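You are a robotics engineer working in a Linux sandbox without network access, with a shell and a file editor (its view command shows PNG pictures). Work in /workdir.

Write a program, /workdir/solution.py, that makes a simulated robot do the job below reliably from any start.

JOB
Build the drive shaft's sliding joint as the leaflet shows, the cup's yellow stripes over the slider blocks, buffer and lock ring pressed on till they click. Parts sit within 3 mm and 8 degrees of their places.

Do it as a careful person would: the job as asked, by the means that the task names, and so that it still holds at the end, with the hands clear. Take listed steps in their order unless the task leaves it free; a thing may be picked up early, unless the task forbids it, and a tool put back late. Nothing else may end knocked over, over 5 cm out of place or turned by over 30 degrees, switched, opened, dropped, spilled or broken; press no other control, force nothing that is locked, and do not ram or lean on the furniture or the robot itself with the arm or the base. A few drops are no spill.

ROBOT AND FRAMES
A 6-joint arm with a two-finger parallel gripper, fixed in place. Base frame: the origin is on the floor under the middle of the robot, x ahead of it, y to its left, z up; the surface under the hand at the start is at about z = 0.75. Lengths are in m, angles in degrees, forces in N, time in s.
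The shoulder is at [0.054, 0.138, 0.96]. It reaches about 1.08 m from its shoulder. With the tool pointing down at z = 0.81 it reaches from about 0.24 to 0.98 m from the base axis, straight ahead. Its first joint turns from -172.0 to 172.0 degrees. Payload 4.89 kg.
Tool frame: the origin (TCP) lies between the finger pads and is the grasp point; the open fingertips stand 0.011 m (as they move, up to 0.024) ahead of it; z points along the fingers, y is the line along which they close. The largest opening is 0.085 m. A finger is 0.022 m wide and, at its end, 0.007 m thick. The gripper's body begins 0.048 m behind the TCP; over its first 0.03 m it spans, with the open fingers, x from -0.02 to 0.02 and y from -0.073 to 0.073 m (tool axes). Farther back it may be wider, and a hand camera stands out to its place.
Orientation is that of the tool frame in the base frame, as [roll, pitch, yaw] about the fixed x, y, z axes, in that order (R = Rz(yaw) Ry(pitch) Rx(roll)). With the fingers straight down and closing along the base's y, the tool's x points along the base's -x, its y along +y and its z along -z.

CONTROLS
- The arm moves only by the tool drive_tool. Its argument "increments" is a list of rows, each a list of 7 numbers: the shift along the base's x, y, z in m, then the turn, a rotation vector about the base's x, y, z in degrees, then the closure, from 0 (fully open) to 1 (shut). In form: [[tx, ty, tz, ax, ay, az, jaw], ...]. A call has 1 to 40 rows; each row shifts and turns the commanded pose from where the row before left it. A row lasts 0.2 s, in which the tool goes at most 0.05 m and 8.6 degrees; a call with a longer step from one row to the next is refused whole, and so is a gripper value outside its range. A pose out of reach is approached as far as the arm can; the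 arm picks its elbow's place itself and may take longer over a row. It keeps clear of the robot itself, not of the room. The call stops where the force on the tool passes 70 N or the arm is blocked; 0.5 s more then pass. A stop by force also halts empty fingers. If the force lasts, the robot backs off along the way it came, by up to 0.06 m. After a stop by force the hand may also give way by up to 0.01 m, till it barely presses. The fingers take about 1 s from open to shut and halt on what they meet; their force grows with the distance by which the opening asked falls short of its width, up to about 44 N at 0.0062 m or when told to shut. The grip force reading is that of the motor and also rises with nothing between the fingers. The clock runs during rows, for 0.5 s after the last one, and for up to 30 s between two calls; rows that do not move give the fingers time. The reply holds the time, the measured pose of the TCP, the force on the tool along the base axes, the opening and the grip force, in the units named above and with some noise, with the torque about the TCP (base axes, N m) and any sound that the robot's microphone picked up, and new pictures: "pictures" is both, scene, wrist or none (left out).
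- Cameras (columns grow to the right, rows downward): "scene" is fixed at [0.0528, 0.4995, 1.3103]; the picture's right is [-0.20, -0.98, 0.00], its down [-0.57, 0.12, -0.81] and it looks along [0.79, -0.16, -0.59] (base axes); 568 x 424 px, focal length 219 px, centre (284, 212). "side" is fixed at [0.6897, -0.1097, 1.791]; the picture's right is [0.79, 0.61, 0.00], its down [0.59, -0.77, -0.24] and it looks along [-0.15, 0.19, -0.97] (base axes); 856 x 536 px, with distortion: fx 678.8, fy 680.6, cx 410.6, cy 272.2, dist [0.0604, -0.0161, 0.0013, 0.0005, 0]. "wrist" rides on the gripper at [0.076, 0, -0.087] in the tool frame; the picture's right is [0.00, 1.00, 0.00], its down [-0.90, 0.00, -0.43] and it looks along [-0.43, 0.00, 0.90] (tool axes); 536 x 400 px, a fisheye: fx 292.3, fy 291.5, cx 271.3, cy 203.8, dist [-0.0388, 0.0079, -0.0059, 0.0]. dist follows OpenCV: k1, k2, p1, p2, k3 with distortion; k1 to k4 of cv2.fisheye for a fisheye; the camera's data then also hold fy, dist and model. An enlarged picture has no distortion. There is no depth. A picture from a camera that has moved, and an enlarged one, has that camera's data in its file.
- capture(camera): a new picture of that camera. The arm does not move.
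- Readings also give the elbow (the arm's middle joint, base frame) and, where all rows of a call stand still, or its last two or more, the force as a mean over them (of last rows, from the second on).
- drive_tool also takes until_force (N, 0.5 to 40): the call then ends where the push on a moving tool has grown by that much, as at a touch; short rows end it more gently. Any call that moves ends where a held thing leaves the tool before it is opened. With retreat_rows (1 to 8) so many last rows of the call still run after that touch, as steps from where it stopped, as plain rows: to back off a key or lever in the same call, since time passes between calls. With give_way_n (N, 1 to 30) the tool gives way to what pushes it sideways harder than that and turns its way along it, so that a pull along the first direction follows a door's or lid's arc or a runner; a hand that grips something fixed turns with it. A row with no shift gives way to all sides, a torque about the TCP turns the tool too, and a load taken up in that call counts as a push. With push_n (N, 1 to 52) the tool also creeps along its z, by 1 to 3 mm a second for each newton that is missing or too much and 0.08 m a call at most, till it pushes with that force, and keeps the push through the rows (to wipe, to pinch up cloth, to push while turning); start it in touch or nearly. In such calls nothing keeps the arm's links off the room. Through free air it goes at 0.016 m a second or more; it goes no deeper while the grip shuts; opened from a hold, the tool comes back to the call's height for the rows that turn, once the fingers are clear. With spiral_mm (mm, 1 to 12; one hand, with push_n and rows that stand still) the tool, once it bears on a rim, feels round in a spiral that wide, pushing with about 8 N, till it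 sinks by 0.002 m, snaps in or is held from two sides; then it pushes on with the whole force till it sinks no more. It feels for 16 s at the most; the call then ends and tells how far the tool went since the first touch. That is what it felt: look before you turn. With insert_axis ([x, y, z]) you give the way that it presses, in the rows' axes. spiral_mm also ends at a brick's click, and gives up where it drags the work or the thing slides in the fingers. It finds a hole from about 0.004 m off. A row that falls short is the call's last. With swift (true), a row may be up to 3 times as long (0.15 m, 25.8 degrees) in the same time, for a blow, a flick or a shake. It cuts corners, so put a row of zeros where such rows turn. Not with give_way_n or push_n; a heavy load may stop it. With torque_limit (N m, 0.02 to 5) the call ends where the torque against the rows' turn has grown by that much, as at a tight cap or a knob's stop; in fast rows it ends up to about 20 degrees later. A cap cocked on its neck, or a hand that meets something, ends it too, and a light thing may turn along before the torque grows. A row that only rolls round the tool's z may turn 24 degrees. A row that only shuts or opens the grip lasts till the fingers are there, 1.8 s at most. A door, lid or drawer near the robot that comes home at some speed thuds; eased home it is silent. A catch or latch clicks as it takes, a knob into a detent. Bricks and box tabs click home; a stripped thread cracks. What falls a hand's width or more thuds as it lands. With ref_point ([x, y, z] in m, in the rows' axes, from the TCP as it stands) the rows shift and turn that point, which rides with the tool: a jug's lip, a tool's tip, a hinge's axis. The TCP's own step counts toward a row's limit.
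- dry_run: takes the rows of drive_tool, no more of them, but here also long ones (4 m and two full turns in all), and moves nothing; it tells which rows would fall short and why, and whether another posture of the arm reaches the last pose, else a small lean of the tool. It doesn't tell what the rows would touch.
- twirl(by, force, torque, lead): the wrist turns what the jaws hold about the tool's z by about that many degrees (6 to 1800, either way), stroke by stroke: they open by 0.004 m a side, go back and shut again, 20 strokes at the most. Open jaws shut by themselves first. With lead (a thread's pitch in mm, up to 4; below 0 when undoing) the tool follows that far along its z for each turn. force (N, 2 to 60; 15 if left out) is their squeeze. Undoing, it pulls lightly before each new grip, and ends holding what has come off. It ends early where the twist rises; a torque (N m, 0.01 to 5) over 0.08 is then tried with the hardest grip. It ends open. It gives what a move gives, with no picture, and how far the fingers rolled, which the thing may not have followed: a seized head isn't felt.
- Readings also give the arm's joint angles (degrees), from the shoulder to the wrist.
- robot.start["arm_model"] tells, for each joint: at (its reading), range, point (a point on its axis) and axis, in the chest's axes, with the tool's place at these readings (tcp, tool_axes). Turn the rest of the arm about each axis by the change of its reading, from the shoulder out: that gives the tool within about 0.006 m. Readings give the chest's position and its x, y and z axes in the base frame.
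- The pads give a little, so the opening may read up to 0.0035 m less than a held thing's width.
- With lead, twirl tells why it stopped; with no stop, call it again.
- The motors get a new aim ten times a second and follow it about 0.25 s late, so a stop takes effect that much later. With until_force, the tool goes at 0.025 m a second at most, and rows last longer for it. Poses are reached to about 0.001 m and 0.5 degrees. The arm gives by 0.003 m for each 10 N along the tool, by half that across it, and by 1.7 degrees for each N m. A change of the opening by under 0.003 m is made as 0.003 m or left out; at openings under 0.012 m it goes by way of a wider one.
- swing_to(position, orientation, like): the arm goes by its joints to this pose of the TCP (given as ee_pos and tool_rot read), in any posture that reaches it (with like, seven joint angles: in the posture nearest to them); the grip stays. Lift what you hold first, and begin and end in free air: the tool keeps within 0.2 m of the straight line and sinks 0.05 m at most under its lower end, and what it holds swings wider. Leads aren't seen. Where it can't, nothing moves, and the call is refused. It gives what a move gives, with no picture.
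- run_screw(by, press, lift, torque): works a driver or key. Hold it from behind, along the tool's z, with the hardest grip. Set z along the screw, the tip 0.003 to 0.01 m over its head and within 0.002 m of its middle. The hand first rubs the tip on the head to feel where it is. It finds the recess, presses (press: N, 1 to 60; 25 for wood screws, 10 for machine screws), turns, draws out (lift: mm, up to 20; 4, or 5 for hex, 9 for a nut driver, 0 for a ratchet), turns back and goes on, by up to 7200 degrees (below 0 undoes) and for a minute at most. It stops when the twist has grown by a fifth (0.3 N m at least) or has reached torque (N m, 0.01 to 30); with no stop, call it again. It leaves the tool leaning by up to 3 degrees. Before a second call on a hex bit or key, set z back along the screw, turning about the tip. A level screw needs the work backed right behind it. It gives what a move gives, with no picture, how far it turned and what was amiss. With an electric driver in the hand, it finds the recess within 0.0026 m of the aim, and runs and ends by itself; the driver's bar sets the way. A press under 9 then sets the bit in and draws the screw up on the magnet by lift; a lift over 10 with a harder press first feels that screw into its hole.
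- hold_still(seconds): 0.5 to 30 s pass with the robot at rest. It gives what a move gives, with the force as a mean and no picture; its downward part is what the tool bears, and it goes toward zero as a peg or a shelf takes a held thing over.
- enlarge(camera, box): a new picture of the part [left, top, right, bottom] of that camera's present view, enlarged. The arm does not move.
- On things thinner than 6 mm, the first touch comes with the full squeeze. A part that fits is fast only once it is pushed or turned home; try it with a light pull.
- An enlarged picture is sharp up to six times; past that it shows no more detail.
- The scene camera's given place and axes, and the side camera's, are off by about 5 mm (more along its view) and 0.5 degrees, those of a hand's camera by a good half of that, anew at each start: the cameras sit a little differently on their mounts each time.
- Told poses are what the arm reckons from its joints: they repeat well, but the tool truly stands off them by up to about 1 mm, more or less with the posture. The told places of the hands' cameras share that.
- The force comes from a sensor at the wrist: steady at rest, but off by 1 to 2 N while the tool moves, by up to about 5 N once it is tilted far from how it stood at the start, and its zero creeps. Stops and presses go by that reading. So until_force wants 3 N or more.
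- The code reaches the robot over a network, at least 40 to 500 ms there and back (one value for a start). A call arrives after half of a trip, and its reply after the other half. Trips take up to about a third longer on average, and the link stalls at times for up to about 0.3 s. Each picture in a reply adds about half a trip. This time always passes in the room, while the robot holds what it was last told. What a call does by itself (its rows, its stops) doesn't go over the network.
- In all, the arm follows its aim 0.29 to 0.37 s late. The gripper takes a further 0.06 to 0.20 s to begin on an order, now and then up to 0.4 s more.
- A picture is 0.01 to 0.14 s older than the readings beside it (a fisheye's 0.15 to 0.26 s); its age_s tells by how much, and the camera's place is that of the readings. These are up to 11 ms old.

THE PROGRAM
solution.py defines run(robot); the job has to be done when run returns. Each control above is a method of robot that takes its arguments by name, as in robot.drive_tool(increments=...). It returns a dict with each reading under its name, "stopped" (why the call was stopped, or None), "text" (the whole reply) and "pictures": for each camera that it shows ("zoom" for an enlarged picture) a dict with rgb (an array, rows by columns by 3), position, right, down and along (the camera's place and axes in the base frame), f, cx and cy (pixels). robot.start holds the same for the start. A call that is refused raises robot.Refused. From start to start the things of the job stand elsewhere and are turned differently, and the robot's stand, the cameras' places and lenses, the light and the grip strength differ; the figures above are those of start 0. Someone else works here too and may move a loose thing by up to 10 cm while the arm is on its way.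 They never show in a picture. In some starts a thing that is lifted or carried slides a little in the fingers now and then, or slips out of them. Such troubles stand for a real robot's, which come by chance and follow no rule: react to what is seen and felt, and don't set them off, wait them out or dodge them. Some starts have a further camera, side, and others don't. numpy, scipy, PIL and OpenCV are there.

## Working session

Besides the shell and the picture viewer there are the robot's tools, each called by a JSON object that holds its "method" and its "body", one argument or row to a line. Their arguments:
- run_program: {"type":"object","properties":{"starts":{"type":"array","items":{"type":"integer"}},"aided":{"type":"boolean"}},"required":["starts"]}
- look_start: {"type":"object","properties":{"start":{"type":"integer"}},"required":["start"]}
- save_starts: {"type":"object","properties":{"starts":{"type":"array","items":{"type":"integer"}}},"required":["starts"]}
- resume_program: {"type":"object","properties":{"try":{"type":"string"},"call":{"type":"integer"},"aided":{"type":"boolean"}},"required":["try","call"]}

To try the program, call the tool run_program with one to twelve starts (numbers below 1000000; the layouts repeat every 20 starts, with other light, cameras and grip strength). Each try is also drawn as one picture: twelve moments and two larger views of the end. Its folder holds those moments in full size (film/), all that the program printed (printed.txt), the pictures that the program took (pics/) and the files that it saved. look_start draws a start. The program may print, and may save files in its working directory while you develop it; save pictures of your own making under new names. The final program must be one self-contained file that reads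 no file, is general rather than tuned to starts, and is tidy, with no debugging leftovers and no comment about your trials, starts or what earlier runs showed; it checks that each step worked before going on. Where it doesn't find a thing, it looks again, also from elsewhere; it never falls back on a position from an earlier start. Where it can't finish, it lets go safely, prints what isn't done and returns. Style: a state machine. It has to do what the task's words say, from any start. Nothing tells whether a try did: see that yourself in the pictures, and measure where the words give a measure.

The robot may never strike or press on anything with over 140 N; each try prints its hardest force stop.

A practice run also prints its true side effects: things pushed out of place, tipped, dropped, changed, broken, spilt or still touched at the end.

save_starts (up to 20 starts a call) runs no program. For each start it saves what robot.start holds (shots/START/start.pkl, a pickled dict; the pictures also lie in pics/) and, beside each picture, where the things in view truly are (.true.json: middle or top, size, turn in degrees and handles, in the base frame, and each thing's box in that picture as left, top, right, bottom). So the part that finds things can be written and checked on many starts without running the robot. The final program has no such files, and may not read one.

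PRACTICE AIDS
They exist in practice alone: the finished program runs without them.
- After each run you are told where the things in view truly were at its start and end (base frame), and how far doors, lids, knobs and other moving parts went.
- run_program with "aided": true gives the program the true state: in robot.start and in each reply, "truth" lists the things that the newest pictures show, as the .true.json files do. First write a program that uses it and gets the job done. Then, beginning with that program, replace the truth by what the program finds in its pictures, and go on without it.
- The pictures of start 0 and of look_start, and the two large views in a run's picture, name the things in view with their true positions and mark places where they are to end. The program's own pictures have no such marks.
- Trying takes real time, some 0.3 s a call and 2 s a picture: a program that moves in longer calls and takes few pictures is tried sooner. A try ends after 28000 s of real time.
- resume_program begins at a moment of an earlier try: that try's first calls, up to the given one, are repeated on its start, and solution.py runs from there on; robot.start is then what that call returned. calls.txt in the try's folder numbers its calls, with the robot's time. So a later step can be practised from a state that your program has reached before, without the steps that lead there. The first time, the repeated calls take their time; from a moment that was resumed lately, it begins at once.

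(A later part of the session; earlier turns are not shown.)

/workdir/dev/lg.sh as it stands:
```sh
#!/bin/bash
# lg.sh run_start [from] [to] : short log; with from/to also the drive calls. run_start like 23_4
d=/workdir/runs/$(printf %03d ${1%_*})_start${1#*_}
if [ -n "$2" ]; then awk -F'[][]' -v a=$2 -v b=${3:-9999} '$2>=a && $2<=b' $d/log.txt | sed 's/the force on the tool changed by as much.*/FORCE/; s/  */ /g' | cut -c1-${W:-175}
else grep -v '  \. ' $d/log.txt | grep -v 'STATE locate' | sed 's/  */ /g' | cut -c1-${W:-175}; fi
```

View /workdir/runs/043_start72/film.png

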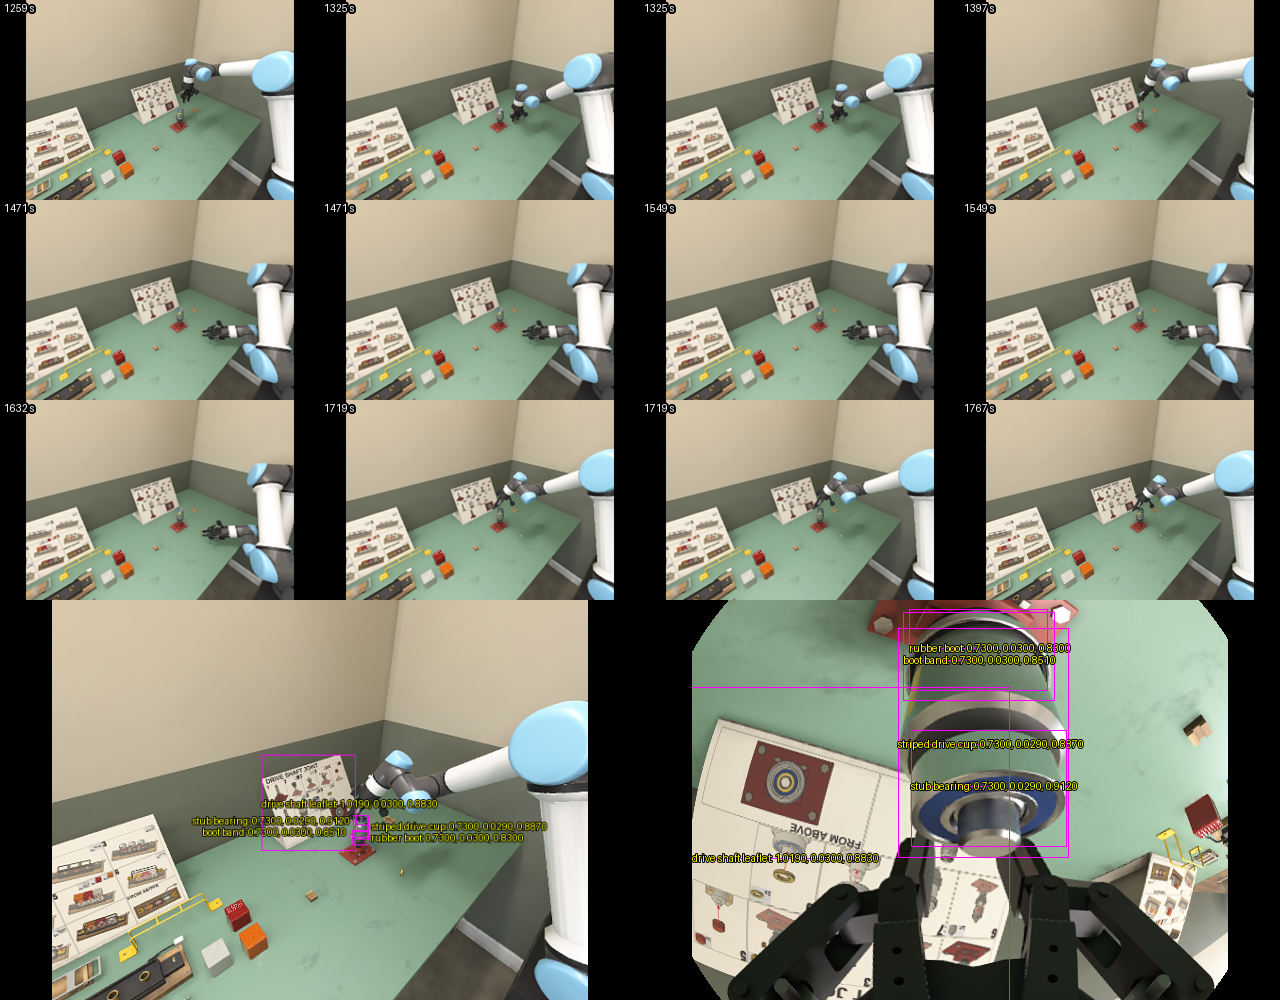

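```bash
cd /workdir && W=330 dev/lg.sh 43_72 767 767;  W=200 dev/lg.sh 43_72 722 736 | grep -v 'shift<place' | cut -c1-200 | tail -9; W=260 dev/lg.sh 43_72 848 999 | sed 's/stops so far: [0-9]*, the hardest at [0-9]* N//' | grep -v 'shift<place' | awk '/ fit /{ if ($5>0.5) print substr($0,1,170); next} {print substr($0,1,185)}' | head -60; grep -n "^767\|^ *767" runs/043_start72/calls.txt | cut -c1-400
```

```text
[767] . follow<travel<set_down [-200.1 -47.9 54. ] [179.3, -70.5, 34.9] F [3.8 0.6 3. ] w27.7 g34 !! out of reach, approached as far as the arm can: row 29 (row 29: the arm would meet the robot's body; short by 
[730] . shift<advance<lower<press_home [ 0.1 -0.8 195.4] [-178.9, 0.3, -117.4] F [-2.1 0.9 40.7] w17.2 g2 !! stops so far: 1, the hardest at 83 N
[731] . shift<advance<lower<press_home [ -0.3 -0.6 195.3] [-178.6, 0.3, -117.4] F [-1.8 0.1 46.3] w17.5 g3 !! stops so far: 1, the hardest at 83 N
[732] . shift<advance<lower<press_home [ -0.4 -0.5 195.3] [-178.6, 0.4, -117.4] F [-2.6 0.2 52.3] w17.5 g4 !! stops so far: 1, the hardest at 83 N
[733] . shift<advance<lower<press_home [ -0.6 -0.1 195.2] [-178.4, 0.3, -117.4] F [-1.1 -1. 53.8] w18.5 g6 !! stops so far: 1, the hardest at 83 N
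[734] . shift<unload<press_home [ -1.6 -0.4 195.4] [-178.7, 0.5, -117.4] F [ 5.6 -0.9 17. ] w17.2 g3 !! stops so far: 1, the hardest at 83 N
[735] . shift<press_home [ -4.2 0.6 213. ] [-179.3, 0.2, -117.4] F [ 0.5 -0.5 0.1] w19.5 g0 !! stops so far: 1, the hardest at 83 N
[735] STATE take_off lock ring t1393 cpu8
[736] . follow<travel<hover<take_off [ 0.9 -0. 253.5] [-179.7, 18.4, -169.8] F [ 0.9 -0.7 1.3] w38.3 g0 !! stops so far: 1, the hardest at 83 N
[736] STATE pick lock ring t1397 cpu8
[848] . shift<advance<set_down [-200.2 -47.8 52.9] [179.4, -70.4, 34.9] F [3.4 0.5 3. ] w27.7 g34 !! 
[849] . grip<let_go<set_down [-200.2 -47.8 53. ] [179.4, -70.4, 34.9] F [3.4 0.5 3.1] w37.0 g0 !! 
[850] . shift<back_off<let_go<set_down [-200.1 -46.9 103. ] [179.4, -70.4, 34.9] F [2.9 0.5 2.9] w37.0 g0 !! 
[850] STATE locate lock ring t1651 cpu11
[851] . follow<travel<overlook<locate [-199.8 -47.1 944.2] [179.5, -70.7, 34.2] F [3. 0.9 2.9] w85.1 g0 !! out of reach, approached as far as the arm can: row 20 (row 20: joint 3 at its
[852] . follow<travel<overlook<locate [-198.9 -46.4 943.8] [178.2, -70.9, 36.0] F [3.1 0.3 2.8] w85.1 g0 !! out of reach, approached as far as the arm can: row 1 (row 1: joint 3 at its 
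[854] . follow<travel<search<locate [-169.7 -46.8 942.7] [178.3, -70.0, 37.2] F [3.4 0.1 3.2] w85.1 g0 !! out of reach, approached as far as the arm can: row 3 (row 3: joint 3 at its en
[856] . follow<travel<search<locate [-168.9 -46.1 941.5] [178.1, -70.1, 37.8] F [3.2 0.2 2.9] w85.1 g0 !! out of reach, approached as far as the arm can: row 3 (row 3: joint 3 at its en
[857] . follow<travel<search<locate [-168.9 -46. 941.4] [178.2, -70.1, 37.7] F [3.2 0.4 3.2] w85.1 g0 !! 
[858] fit o046_ring_exam q 0.81 p [772. 45.6 751.8] moved [-18.6 1.9 -0.1] rot [-0. -0. -0.] err [43.0, 15.6, -159.2] yaw 96 tilt 179
[858] fit o047_ring_exam q 0.81 p [771.8 45.5 753.6] moved [-18.1 2.1 -1.2] rot [ 0.3 -2.7 -129. ] err [42.8, 15.5, -157.4] yaw 96 tilt 179
[858] fit o048_ring_exam q 0.81 p [772. 45.3 757.1] moved [-17. 2.2 -1.2] rot [ -3. -2. -136.7] err [43.0, 15.3, -153.9] yaw 96 tilt 179
[858] fit o049_ring_exam q 0.81 p [771.8 45.2 755.8] moved [-18.8 1.5 -0.1] rot [ 0. -0. -0.] err [42.8, 15.2, -155.2] yaw 96 tilt 179
[858] fit o050_ring_exam q 0.82 p [770.7 45.1 757.5] moved [-19.2 1.5 -1.2] rot [ 0.2 0.1 -168. ] err [41.7, 15.1, -153.5] yaw 96 tilt 179
[858] fit o051_ring_exam q 0.81 p [771.3 44.8 761. ] moved [-17.7 1.7 -1.3] rot [ -2.1 -1. -144.2] err [42.3, 14.8, -150.0] yaw 96 tilt 179
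[858] fit o052_ring_exam q 0.81 p [770.7 44.8 759.8] moved [-19.9 1.2 -0.1] rot [ 0. -0. -0.] err [41.7, 14.8, -151.2] yaw 96 tilt 179
[858] fit o053_ring_exam q 0.83 p [769.6 44.7 761.4] moved [-20.2 1.1 -1.4] rot [ -0.3 0.9 -175.7] err [40.6, 14.7, -149.6] yaw 96 tilt 179
[858] fit o054_ring_exam q 0.81 p [769.3 44.4 764.8] moved [-19.5 0.9 -1.5] rot [ -2.8 -0.5 -168.1] err [40.3, 14.4, -146.2] yaw 96 tilt 179
[858] fit o055_ring_exam q 0.80 p [769.6 44.5 763.8] moved [-21. 0.8 -0.1] rot [ 0. -0. -0.] err [40.6, 14.5, -147.2] yaw 96 tilt 179
[858] fit o056_ring_exam q 0.82 p [769.2 44.4 765.4] moved [-20.6 0.9 -1.4] rot [ -0.2 1.5 -171.5] err [40.2, 14.4, -145.6] yaw 96 tilt 179
[858] fit o057_ring_exam q 0.82 p [768.3 44.1 768.7] moved [-20.6 0.6 -1.6] rot [ -2.8 -0.5 -168.1] err [39.3, 14.1, -142.3] yaw 96 tilt 179
[858] STATE approach lock ring t1661 cpu14
[859] . follow<travel<hover<approach [-168.2 -45.1 940.7] [178.4, -70.0, 37.7] F [3.7 0. 3.3] w37.6 g0 !! out of reach, approached as far as the arm can: row 3 (row 3: joint 3 at its en
[860] . follow<travel<hover<approach [-167.6 -45.3 901.5] [178.2, -70.1, 37.7] F [ 3.3 -0. 3.2] w37.6 g0 !! 
[861] fit o058_ring_exam q 0.79 p [774.5 46.1 751.9] moved [2.5 0.5 0. ] rot [ 0. -0. -0.] err [45.5, 16.1, -159.1] yaw 96 tilt 179
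[861] fit o059_ring_exam q 0.79 p [773.3 45.9 755. ] moved [2.1 0.4 0.2] rot [ 0.2 -0.4 -164.1] err [44.3, 15.9, -156.0] yaw 96 tilt 179
[861] fit o060_ring_exam q 0.79 p [773.8 45.3 758.3] moved [ 3.6 -0.1 0. ] rot [ -2.2 -0.6 -168.3] err [44.8, 15.3, -152.7] yaw 96 tilt 179
[861] fit o061_ring_exam q 0.75 p [773.3 45.7 755.9] moved [1.4 0.1 0. ] rot [ 0. -0. -0.] err [44.3, 15.7, -155.1] yaw 96 tilt 179
[861] fit o062_ring_exam q 0.82 p [773.6 45.3 758.8] moved [ 2.4 -0.2 0.1] rot [ -0. 2.5 -175.2] err [44.6, 15.3, -152.2] yaw 96 tilt 179
[861] fit o063_ring_exam q 0.81 p [772.6 44.9 762.2] moved [ 2.4 -0.6 -0. ] rot [ -1.9 0.5 -175.6] err [43.6, 14.9, -148.8] yaw 96 tilt 179
[861] fit o064_ring_exam q 0.76 p [772.3 45.3 759.9] moved [ 0.3 -0.3 0. ] rot [ 0. -0. -0.] err [43.3, 15.3, -151.1] yaw 96 tilt 179
[861] fit o065_ring_exam q 0.84 p [773.2 44.5 762.7] moved [ 2.1 -1.2 -0. ] rot [ -2.2 -1.2 164.5] err [44.2, 14.5, -148.3] yaw 96 tilt 179
[861] fit o066_ring_exam q 0.83 p [770.8 45. 766.2] moved [ 0.5 -0.2 -0.1] rot [ -2.2 -2.2 -149.4] err [41.8, 15.0, -144.8] yaw 96 tilt 179
[861] fit o067_ring_exam q 0.80 p [770.9 44.9 763.9] moved [-1.1 -0.7 -0. ] rot [ 0. -0. -0.] err [41.9, 14.9, -147.1] yaw 96 tilt 179
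[861] fit o068_ring_exam q 0.84 p [772.2 44.1 766.7] moved [ 1. -1.7 -0.1] rot [ -1.4 -1.8 144.8] err [43.2, 14.1, -144.3] yaw 96 tilt 179
[861] fit o069_ring_exam q 0.81 p [769.8 44.6 770.1] moved [-0.5 -0.4 -0.1] rot [ -2.3 -3.3 -138. ] err [40.8, 14.6, -140.9] yaw 96 tilt 179
[862] . follow<travel<hover<approach [-160.6 -43. 900.9] [178.0, -66.6, 43.8] F [3.4 0.5 3.3] w37.6 g0 !! out of reach, approached as far as the arm can: row 4 (row 4: joint 3 at its en
[863] . follow<travel<hover<approach [-161.1 -42.8 844. ] [178.1, -66.5, 43.9] F [3.6 0. 3.4] w37.6 g0 !! 
[864] fit o070_ring_exam q 0.81 p [775.2 46.7 751.9] moved [0.7 0.6 0. ] rot [-0. 0. -0.] err [46.2, 16.7, -159.1] yaw 96 tilt 179
[864] fit o071_ring_exam q 0.85 p [774.7 46.2 754.7] moved [ 1.1 0.2 -0. ] rot [ 1.3 -0. -164.1] err [45.7, 16.2, -156.3] yaw 96 tilt 179
[864] fit o072_ring_exam q 0.78 p [773.9 45.7 758.1] moved [ 1.3 -0.5 -0.1] rot [ 2. 0.9 175.2] err [44.9, 15.7, -152.9] yaw 96 tilt 179
[864] fit o073_ring_exam q 0.72 p [772.6 46.8 755.9] moved [-1.8 0.7 0. ] rot [ 0. -0. -0.] err [43.6, 16.8, -155.1] yaw 96 tilt 179
[864] fit o074_ring_exam q 0.79 p [773.3 46.1 758.7] moved [-0.6 0.4 -0.1] rot [ -0.1 0.4 -115.9] err [44.3, 16.1, -152.3] yaw 96 tilt 179
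[864] fit o075_ring_exam q 0.76 p [772.8 45.8 762.1] moved [ 0. 0.1 -0.2] rot [ -3.5 -1.7 -148.5] err [43.8, 15.8, -148.9] yaw 96 tilt 179
[864] fit o076_ring_exam q 0.71 p [771.9 46.3 759.9] moved [-2.5 0.2 0. ] rot [ 0. -0. -0.] err [42.9, 16.3, -151.1] yaw 96 tilt 179
[864] fit o077_ring_exam q 0.78 p [772.3 45.7 762.6] moved [-1.3 -0.3 -0.2] rot [ 0.3 1.8 -167.4] err [43.3, 15.7, -148.4] yaw 96 tilt 179
[864] fit o078_ring_exam q 0.75 p [771.6 45.4 765.9] moved [-1. -0.6 -0.3] rot [ -2.6 -0.7 -168.3] err [42.6, 15.4, -145.1] yaw 96 tilt 179
[864] fit o079_ring_exam q 0.74 p [771.9 45.6 763.9] moved [-2.5 -0.5 -0. ] rot [ 0. -0. 0.] err [42.9, 15.6, -147.1] yaw 96 tilt 179
[864] fit o080_ring_exam q 0.83 p [771.7 45. 766.5] moved [-1.9 -1.2 -0.3] rot [ -2. -1.8 160.7] err [42.7, 15.0, -144.5] yaw 96 tilt 179
[864] fit o081_ring_exam q 0.76 p [770.3 45.1 769.9] moved [-2.3 -1. -0.4] rot [ -1.7 0.7 -175.4] err [41.3, 15.1, -141.1] yaw 96 tilt 179
[865] . follow<travel<hover<approach [-149.8 -40.6 844.7] [178.1, -61.3, 51.7] F [ 3.5 -0.5 2.7] w37.6 g0 !! out of reach, approached as far as the arm can: row 4 (row 4: the arm is str
[866] . follow<travel<hover<approach [-150.1 -39.7 844. ] [178.2, -61.3, 51.7] F [ 3.2 -0.1 3.2] w37.6 g0 !! 
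[867] fit o082_ring_exam q 0.79 p [770.2 45.6 751.9] moved [-5. -1.1 -0. ] rot [-0. 0. 0.] err [41.2, 15.6, -159.1] yaw 96 tilt 179
[867] fit o083_ring_exam q 0.76 p [769.7 45.3 754.4] moved [-4.8 -1.1 -0.3] rot [ -0.5 0.2 -135.8] err [40.7, 15.3, -156.6] yaw 96 tilt 179
[867] fit o084_ring_exam q 0.79 p [769.2 45. 757.8] moved [-4.2 -1.5 -0.5] rot [ -3.8 -1.2 -164.5] err [40.2, 15.0, -153.2] yaw 96 tilt 179
[867] fit o085_ring_exam q 0.76 p [769.2 45.3 755.9] moved [-6. -1.4 -0. ] rot [-0. 0. 0.] err [40.2, 15.3, -155.1] yaw 96 tilt 179
[867] fit o086_ring_exam q 0.82 p [769. 44.7 758.3] moved [-5.3 -2.1 -0.5] rot [ -1.6 -1.2 164.5] err [40.0, 14.7, -152.7] yaw 96 tilt 179
[867] fit o087_ring_exam q 0.76 p [768.3 44.6 761.7] moved [-5.1 -1.9 -0.5] rot [ -3.2 -1.3 -164.7] err [39.3, 14.6, -149.3] yaw 96 tilt 179
[867] fit o088_ring_exam q 0.74 p [768. 45. 759.9] moved [-7.2 -1.8 -0. ] rot [ 0. -0. -0.] err [39.0, 15.0, -151.1] yaw 96 tilt 179
[867] fit o089_ring_exam q 0.77 p [767.6 44.7 762.2] moved [-7. -1.6 -0.5] rot [ -0.1 0.4 -103.9] err [38.6, 14.7, -148.8] yaw 96 tilt 179
767:767 1462.5 s drive_tool
```

```bash
cd /workdir && wc -l src/*.py && cat build.sh && cat src/a_core.py
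```

```text
  296 src/a_core.py
  372 src/b_vision.py
  108 src/c_find.py
  303 src/d_parts.py
  839 src/e_job.py
 1918 total
#!/bin/bash
cd /workdir
if [ "$1" = final ]; then cat src/*.py > solution.py; else cat src/*.py dev/dbg.py $1 > solution.py; fi
python3 -m py_compile solution.py && python3 -m pyflakes solution.py 2>/dev/null | grep -v redefin
true
"""Builds the drive shaft's sliding joint as its leaflet shows.

Order: boot, cross pin, two slider blocks, buffer, cup, band, bearing, lock ring.
The hand camera is calibrated on the fixture. Every part is found by its colour, measured by
fitting its edges, measured again in the hand, fitted by feel, and checked in a picture.
Lengths are in metres and angles in radians unless a name says otherwise.
"""
import functools
import itertools
import math

import cv2
import numpy as np
from scipy.ndimage import maximum_filter1d
from scipy.spatial.transform import Rotation

MM = 1e-3
DEG = math.pi / 180
EX, EY, EZ = np.eye(3)

# The hand, in the tool frame.
TOOL_DOWN = np.diag([-1.0, 1.0, -1.0])
CAMERA_AT = np.array([76.5, 0.0, -86.6]) * MM
CAMERA_AXES = np.array([[0, 1, 0], [-0.9023, 0, -0.4311], [-0.4311, 0, 0.9023]]).T
FULL_OPENING = 85 * MM
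PAD_HALF_WIDTH = 11 * MM
FINGER_THICKNESS = 7 * MM


class Setback(Exception):
    """A step did not go as planned; it may be tried again."""


class Impasse(Exception):
    """The job cannot be finished."""


# ---------------------------------------------------------------- geometry

def turn(vector):
    return cv2.Rodrigues(np.asarray(vector, float))[0]


def turn_vector(matrix):
    return Rotation.from_matrix(matrix).as_rotvec()


def unit(vector):
    return vector / (np.linalg.norm(vector, axis=-1, keepdims=True) + 1e-12)


def wrap(angle, period=2 * math.pi):
    return (angle + period / 2) % period - period / 2


def heading(vector):
    return math.atan2(vector[1], vector[0])


def level(angle):
    """The horizontal unit vector with this heading."""
    return np.array([math.cos(angle), math.sin(angle), 0.0])


def angle_between(a, b):
    return math.atan2(np.linalg.norm(np.cross(a, b)), np.dot(a, b))


def align(a, b):
    """The least rotation that takes direction a to direction b."""
    return turn(unit(np.cross(a, b)) * angle_between(a, b))


class Pose:
    """A place p and axes R."""

    def __init__(self, p=(0, 0, 0), R=None):
        self.p = np.array(p, float)
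        self.R = np.eye(3) if R is None else np.array(R, float)

    def __matmul__(self, other):
        return Pose(self.out(other.p), self.R @ other.R)

    def inverse(self):
        return Pose(-self.p @ self.R, self.R.T)

    def out(self, points):
        return np.asarray(points) @ self.R.T + self.p

    def into(self, points):
        return (np.asarray(points) - self.p) @ self.R

    def shifted(self, by):
        return Pose(self.p + by, self.R)

    def turned(self, vector, about=None):
        about = self.p if about is None else about
        return Pose(about + turn(vector) @ (self.p - about), turn(vector) @ self.R)


def hand_axes(yaw, pitch=0.0):
    """Fingers down, the camera looking towards yaw; pitch swings the fingers that way."""
    return turn(EZ * yaw) @ turn(-EY * pitch) @ TOOL_DOWN


def hand_yaw(axes):
    return heading(np.cross(axes[:, 1], EZ))


def hand_pitch(axes):
    return math.atan2(-axes[2, 0], -axes[2, 2])


def tip_reach(opening):
    """How far the fingertips stand ahead of the TCP."""
    return MM * np.interp(opening / MM, [0, 10, 20, 28, 42, 52, 60, 70, 85],
                          [24.0, 24.4, 24.1, 23.6, 22.3, 20.6, 18.9, 16.3, 11.0])


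# ---------------------------------------------------------------- the arm

class Arm:
    """Moves the tool and keeps track of its commanded and its measured pose."""

    def __init__(self, robot):
        self.robot = robot
        self.jaw = 0.0
        self.clicks = 0
        self._read(robot.start)
        self.aim = Pose(self.pose.p, self.pose.R)
        model = robot.start["arm_model"]
        points = np.array(model["point"]) + robot.start["chest position"]
        self.pivot = points[0]
        self.side_offset = np.dot(points[5] - points[0], model["axis"][1])
        self.hand_length = points[5][2] - self.pose.p[2]
        self.wrist_length = np.linalg.norm(points[6][:2] - points[5][:2])
        self.stretch = sum(np.linalg.norm(np.cross(points[k + 1] - points[k], model["axis"][1]))
                           for k in (2, 3))

    def _read(self, reply):
        self.reply = reply
        axes = Rotation.from_euler("xyz", reply["tool_rot"], degrees=True).as_matrix()
        self.pose = Pose(reply["ee_pos"], axes)
        self.force = np.array(reply.get("mean force", reply["ft_force"]))
        self.opening = reply["gripper_width"]
        heard = reply["text"].partition("heard:")[2].partition("\n")[0]
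        self.clicks += "snap" in heard or "click" in heard

    @property
    def asked(self):
        """The opening that the fingers were last told to take."""
        return FULL_OPENING * (1 - self.jaw)

    def holds(self):
        """Tells whether something is between the fingers. On a soft part they take a moment to settle."""
        if self.reply["gripper_force"] <= 1.5:
            self.rest()
        return self.opening > 3 * MM and self.reply["gripper_force"] > 1.5

    def _base_turn(self, wrist):
        offset = wrist[:2] - self.pivot[:2]
        return heading(offset) - math.asin(min(1, self.side_offset / np.linalg.norm(offset)))

    def _wrist_yaw(self, pose):
        """The hand's yaw, unwrapped so that it lies within the last joint's range."""
        base = self._wrist(pose)[0]
        return base + wrap(hand_yaw(pose.R) - base)

    def _wrist(self, pose):
        """The heading of the arm's plane, and the middles of the wrist's outer and inner joint."""
        outer = pose.p - self.hand_length * pose.R[:, 2]
        base = self._base_turn(outer)
        return base, outer, outer - self.wrist_length * unit(np.cross(pose.R[:, 2], level(base + math.pi / 2)))

    def wrist_points(self, pose):
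        """Points under the wrist and the end of the forearm."""
        base, outer, inner = self._wrist(pose)
        joints = np.array([outer, inner, inner - self.side_offset * level(base + math.pi / 2)])
        return (joints[:, None] + 60 * MM * np.array([EX, -EX, EY, -EY, -EZ / 2]) - 30 * MM * EZ).reshape(-1, 3)

    def reach_margin(self, pose):
        """By how much the arm could stretch beyond this pose; below zero it is out of reach."""
        base, outer, inner = self._wrist(pose)
        if angle_between(outer - inner, -pose.R[:, 0]) > 160 * DEG:
            return -1.0
        span = math.hypot(np.dot(inner - self.pivot, level(base)), inner[2] - self.pivot[2])
        return min(self.stretch - 10 * MM - span, span - 0.09)

    def outward(self, point):
        """The heading from the arm's foot to a point."""
        return heading(point - self.pivot)

    def handy(self, point):
        """The nearest point at which the hand can lean any way."""
        distance = np.linalg.norm((point - self.pivot)[:2])
        return point + level(self.outward(point)) * (np.clip(distance, 0.42, 0.62) - distance)

    def within_reach(self, pose):
        """The pose, moved towards or away from the arm's foot as far as it needs to be."""
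        way = level(self.outward(pose.p)) * (-1 if np.linalg.norm((pose.p - self.pivot)[:2]) > 0.55 else 1)
        for shift in np.arange(0, 0.35, 0.01):
            if self.reach_margin(pose.shifted(way * shift)) > 0:
                return pose.shifted(way * shift)
        return pose

    def drive(self, poses, settle=0, **options):
        """One row for each pose. Tells whether the call was stopped."""
        rows, last = [], self.aim
        for pose in poses:
            rows.append([*(pose.p - last.p), *(turn_vector(pose.R @ last.R.T) / DEG), self.jaw])
            last = pose
        rows += [[0.0] * 6 + [self.jaw]] * settle
        rows = np.array(rows, float).tolist()
        for first in range(0, len(rows), 40):
            self._read(self.robot.drive_tool(increments=rows[first:first + 40], **options))
            if self.reply["stopped"]:
                kept = np.allclose(last.R, self.aim.R, atol=1e-6)
                self.aim = Pose(self.pose.p, last.R if kept else self.pose.R)
                return True
        self.aim = last
        return False

    def line(self, start, goal, step=40 * MM, swing=8 * DEG):
        """Poses from start to goal, turning the way that the last joint allows."""
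        yaw0, yaw1 = self._wrist_yaw(start), self._wrist_yaw(goal)
        lean0 = turn(-EZ * yaw0) @ start.R
        lean = turn_vector(turn(-EZ * yaw1) @ goal.R @ lean0.T)
        count = max(1, math.ceil(np.linalg.norm(goal.p - start.p) / step - 1e-6),
                    math.ceil(math.hypot(yaw1 - yaw0, np.linalg.norm(lean)) / swing))
        return [Pose(start.p + t * (goal.p - start.p),
                     turn(EZ * (yaw0 + t * (yaw1 - yaw0))) @ turn(t * lean) @ lean0)
                for t in np.arange(1, count + 1) / count]

    def move(self, *goals, step=40 * MM):
        """A move through free air, with a short dwell at each corner."""
        way = [self.aim]
        for goal in goals:
            way += self.line(way[-1], goal, step) + [goal]
        self.follow(way[1:], step)

    def follow(self, way, step):
        """Goes through free air along poses of which each is turned but little from the last."""
        poses = [self.aim]
        for pose in way:
            count = max(1, math.ceil(np.linalg.norm(pose.p - poses[-1].p) / step - 1e-6))
            poses += [Pose(place, pose.R) for place in np.linspace(poses[-1].p, pose.p, count + 1)[1:]]
        if self.drive(poses[1:], settle=3):
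            raise Setback("the arm was stopped: " + self.reply["stopped"])
        if np.linalg.norm(turn_vector(self.pose.R @ self.aim.R.T)) > 1.0 * DEG:
            self.aim = Pose(self.aim.p, self.pose.R)
        if np.abs(self.pose.p - self.aim.p).max() > 1.5 * MM:
            self.aim = Pose(self.pose.p, self.aim.R)

    def place(self, goal, point=np.zeros(3)):
        """A short move that brings a point of the tool frame as near to its goal as the arm can."""
        self.move(goal, step=20 * MM)
        for _ in range(3):
            error = (goal.out(point) - self.pose.out(point)) / MM
            steps = np.where(np.abs(error) > 0.56, np.round(error), 0) * MM
            if not steps.any():
                break
            self.shift(steps)

    def trim(self, point, goal, way):
        """Brings a point under the tool to its goal, along one way more closely than steps of 1 mm would.

        What whole millimetres leave over is made up by leaning the tool half a degree.
        """
        for _ in range(6):
            lever = self.pose.R @ point
            error = goal - self.pose.p - lever
            if abs(np.dot(error, way)) < 0.25 * MM and np.abs(error).max() < 0.65 * MM:
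                break
            whole = np.round(error / MM) * MM
            lean = np.cross(lever, way) * np.dot(error - whole, way) / np.dot(lever, lever)
            self.drive([self.aim.shifted(whole).turned(np.round(2 * lean / DEG) * DEG / 2)], settle=3)

    def shift(self, by, step=20 * MM):
        """A straight move, also in touch with things. Tells whether it was stopped."""
        return self.drive(self.line(self.aim, self.aim.shifted(by), step), settle=3)

    def feel(self, by, force, step=2 * MM):
        """A straight move that ends at a touch. Tells whether it touched."""
        return self.drive(self.line(self.aim, self.aim.shifted(by), step), until_force=force)

    def grip(self, opening):
        """Drives the fingers to this opening, also where a soft part's giving way halts them."""
        self.jaw = float(np.clip(1 - opening / FULL_OPENING, 0, 1))
        if self.drive([], settle=3):
            self.drive([], settle=3)

    def rest(self):
        """Stands still; gives the mean force."""
        self._read(self.robot.hold_still(seconds=0.5))
        return self.force
```

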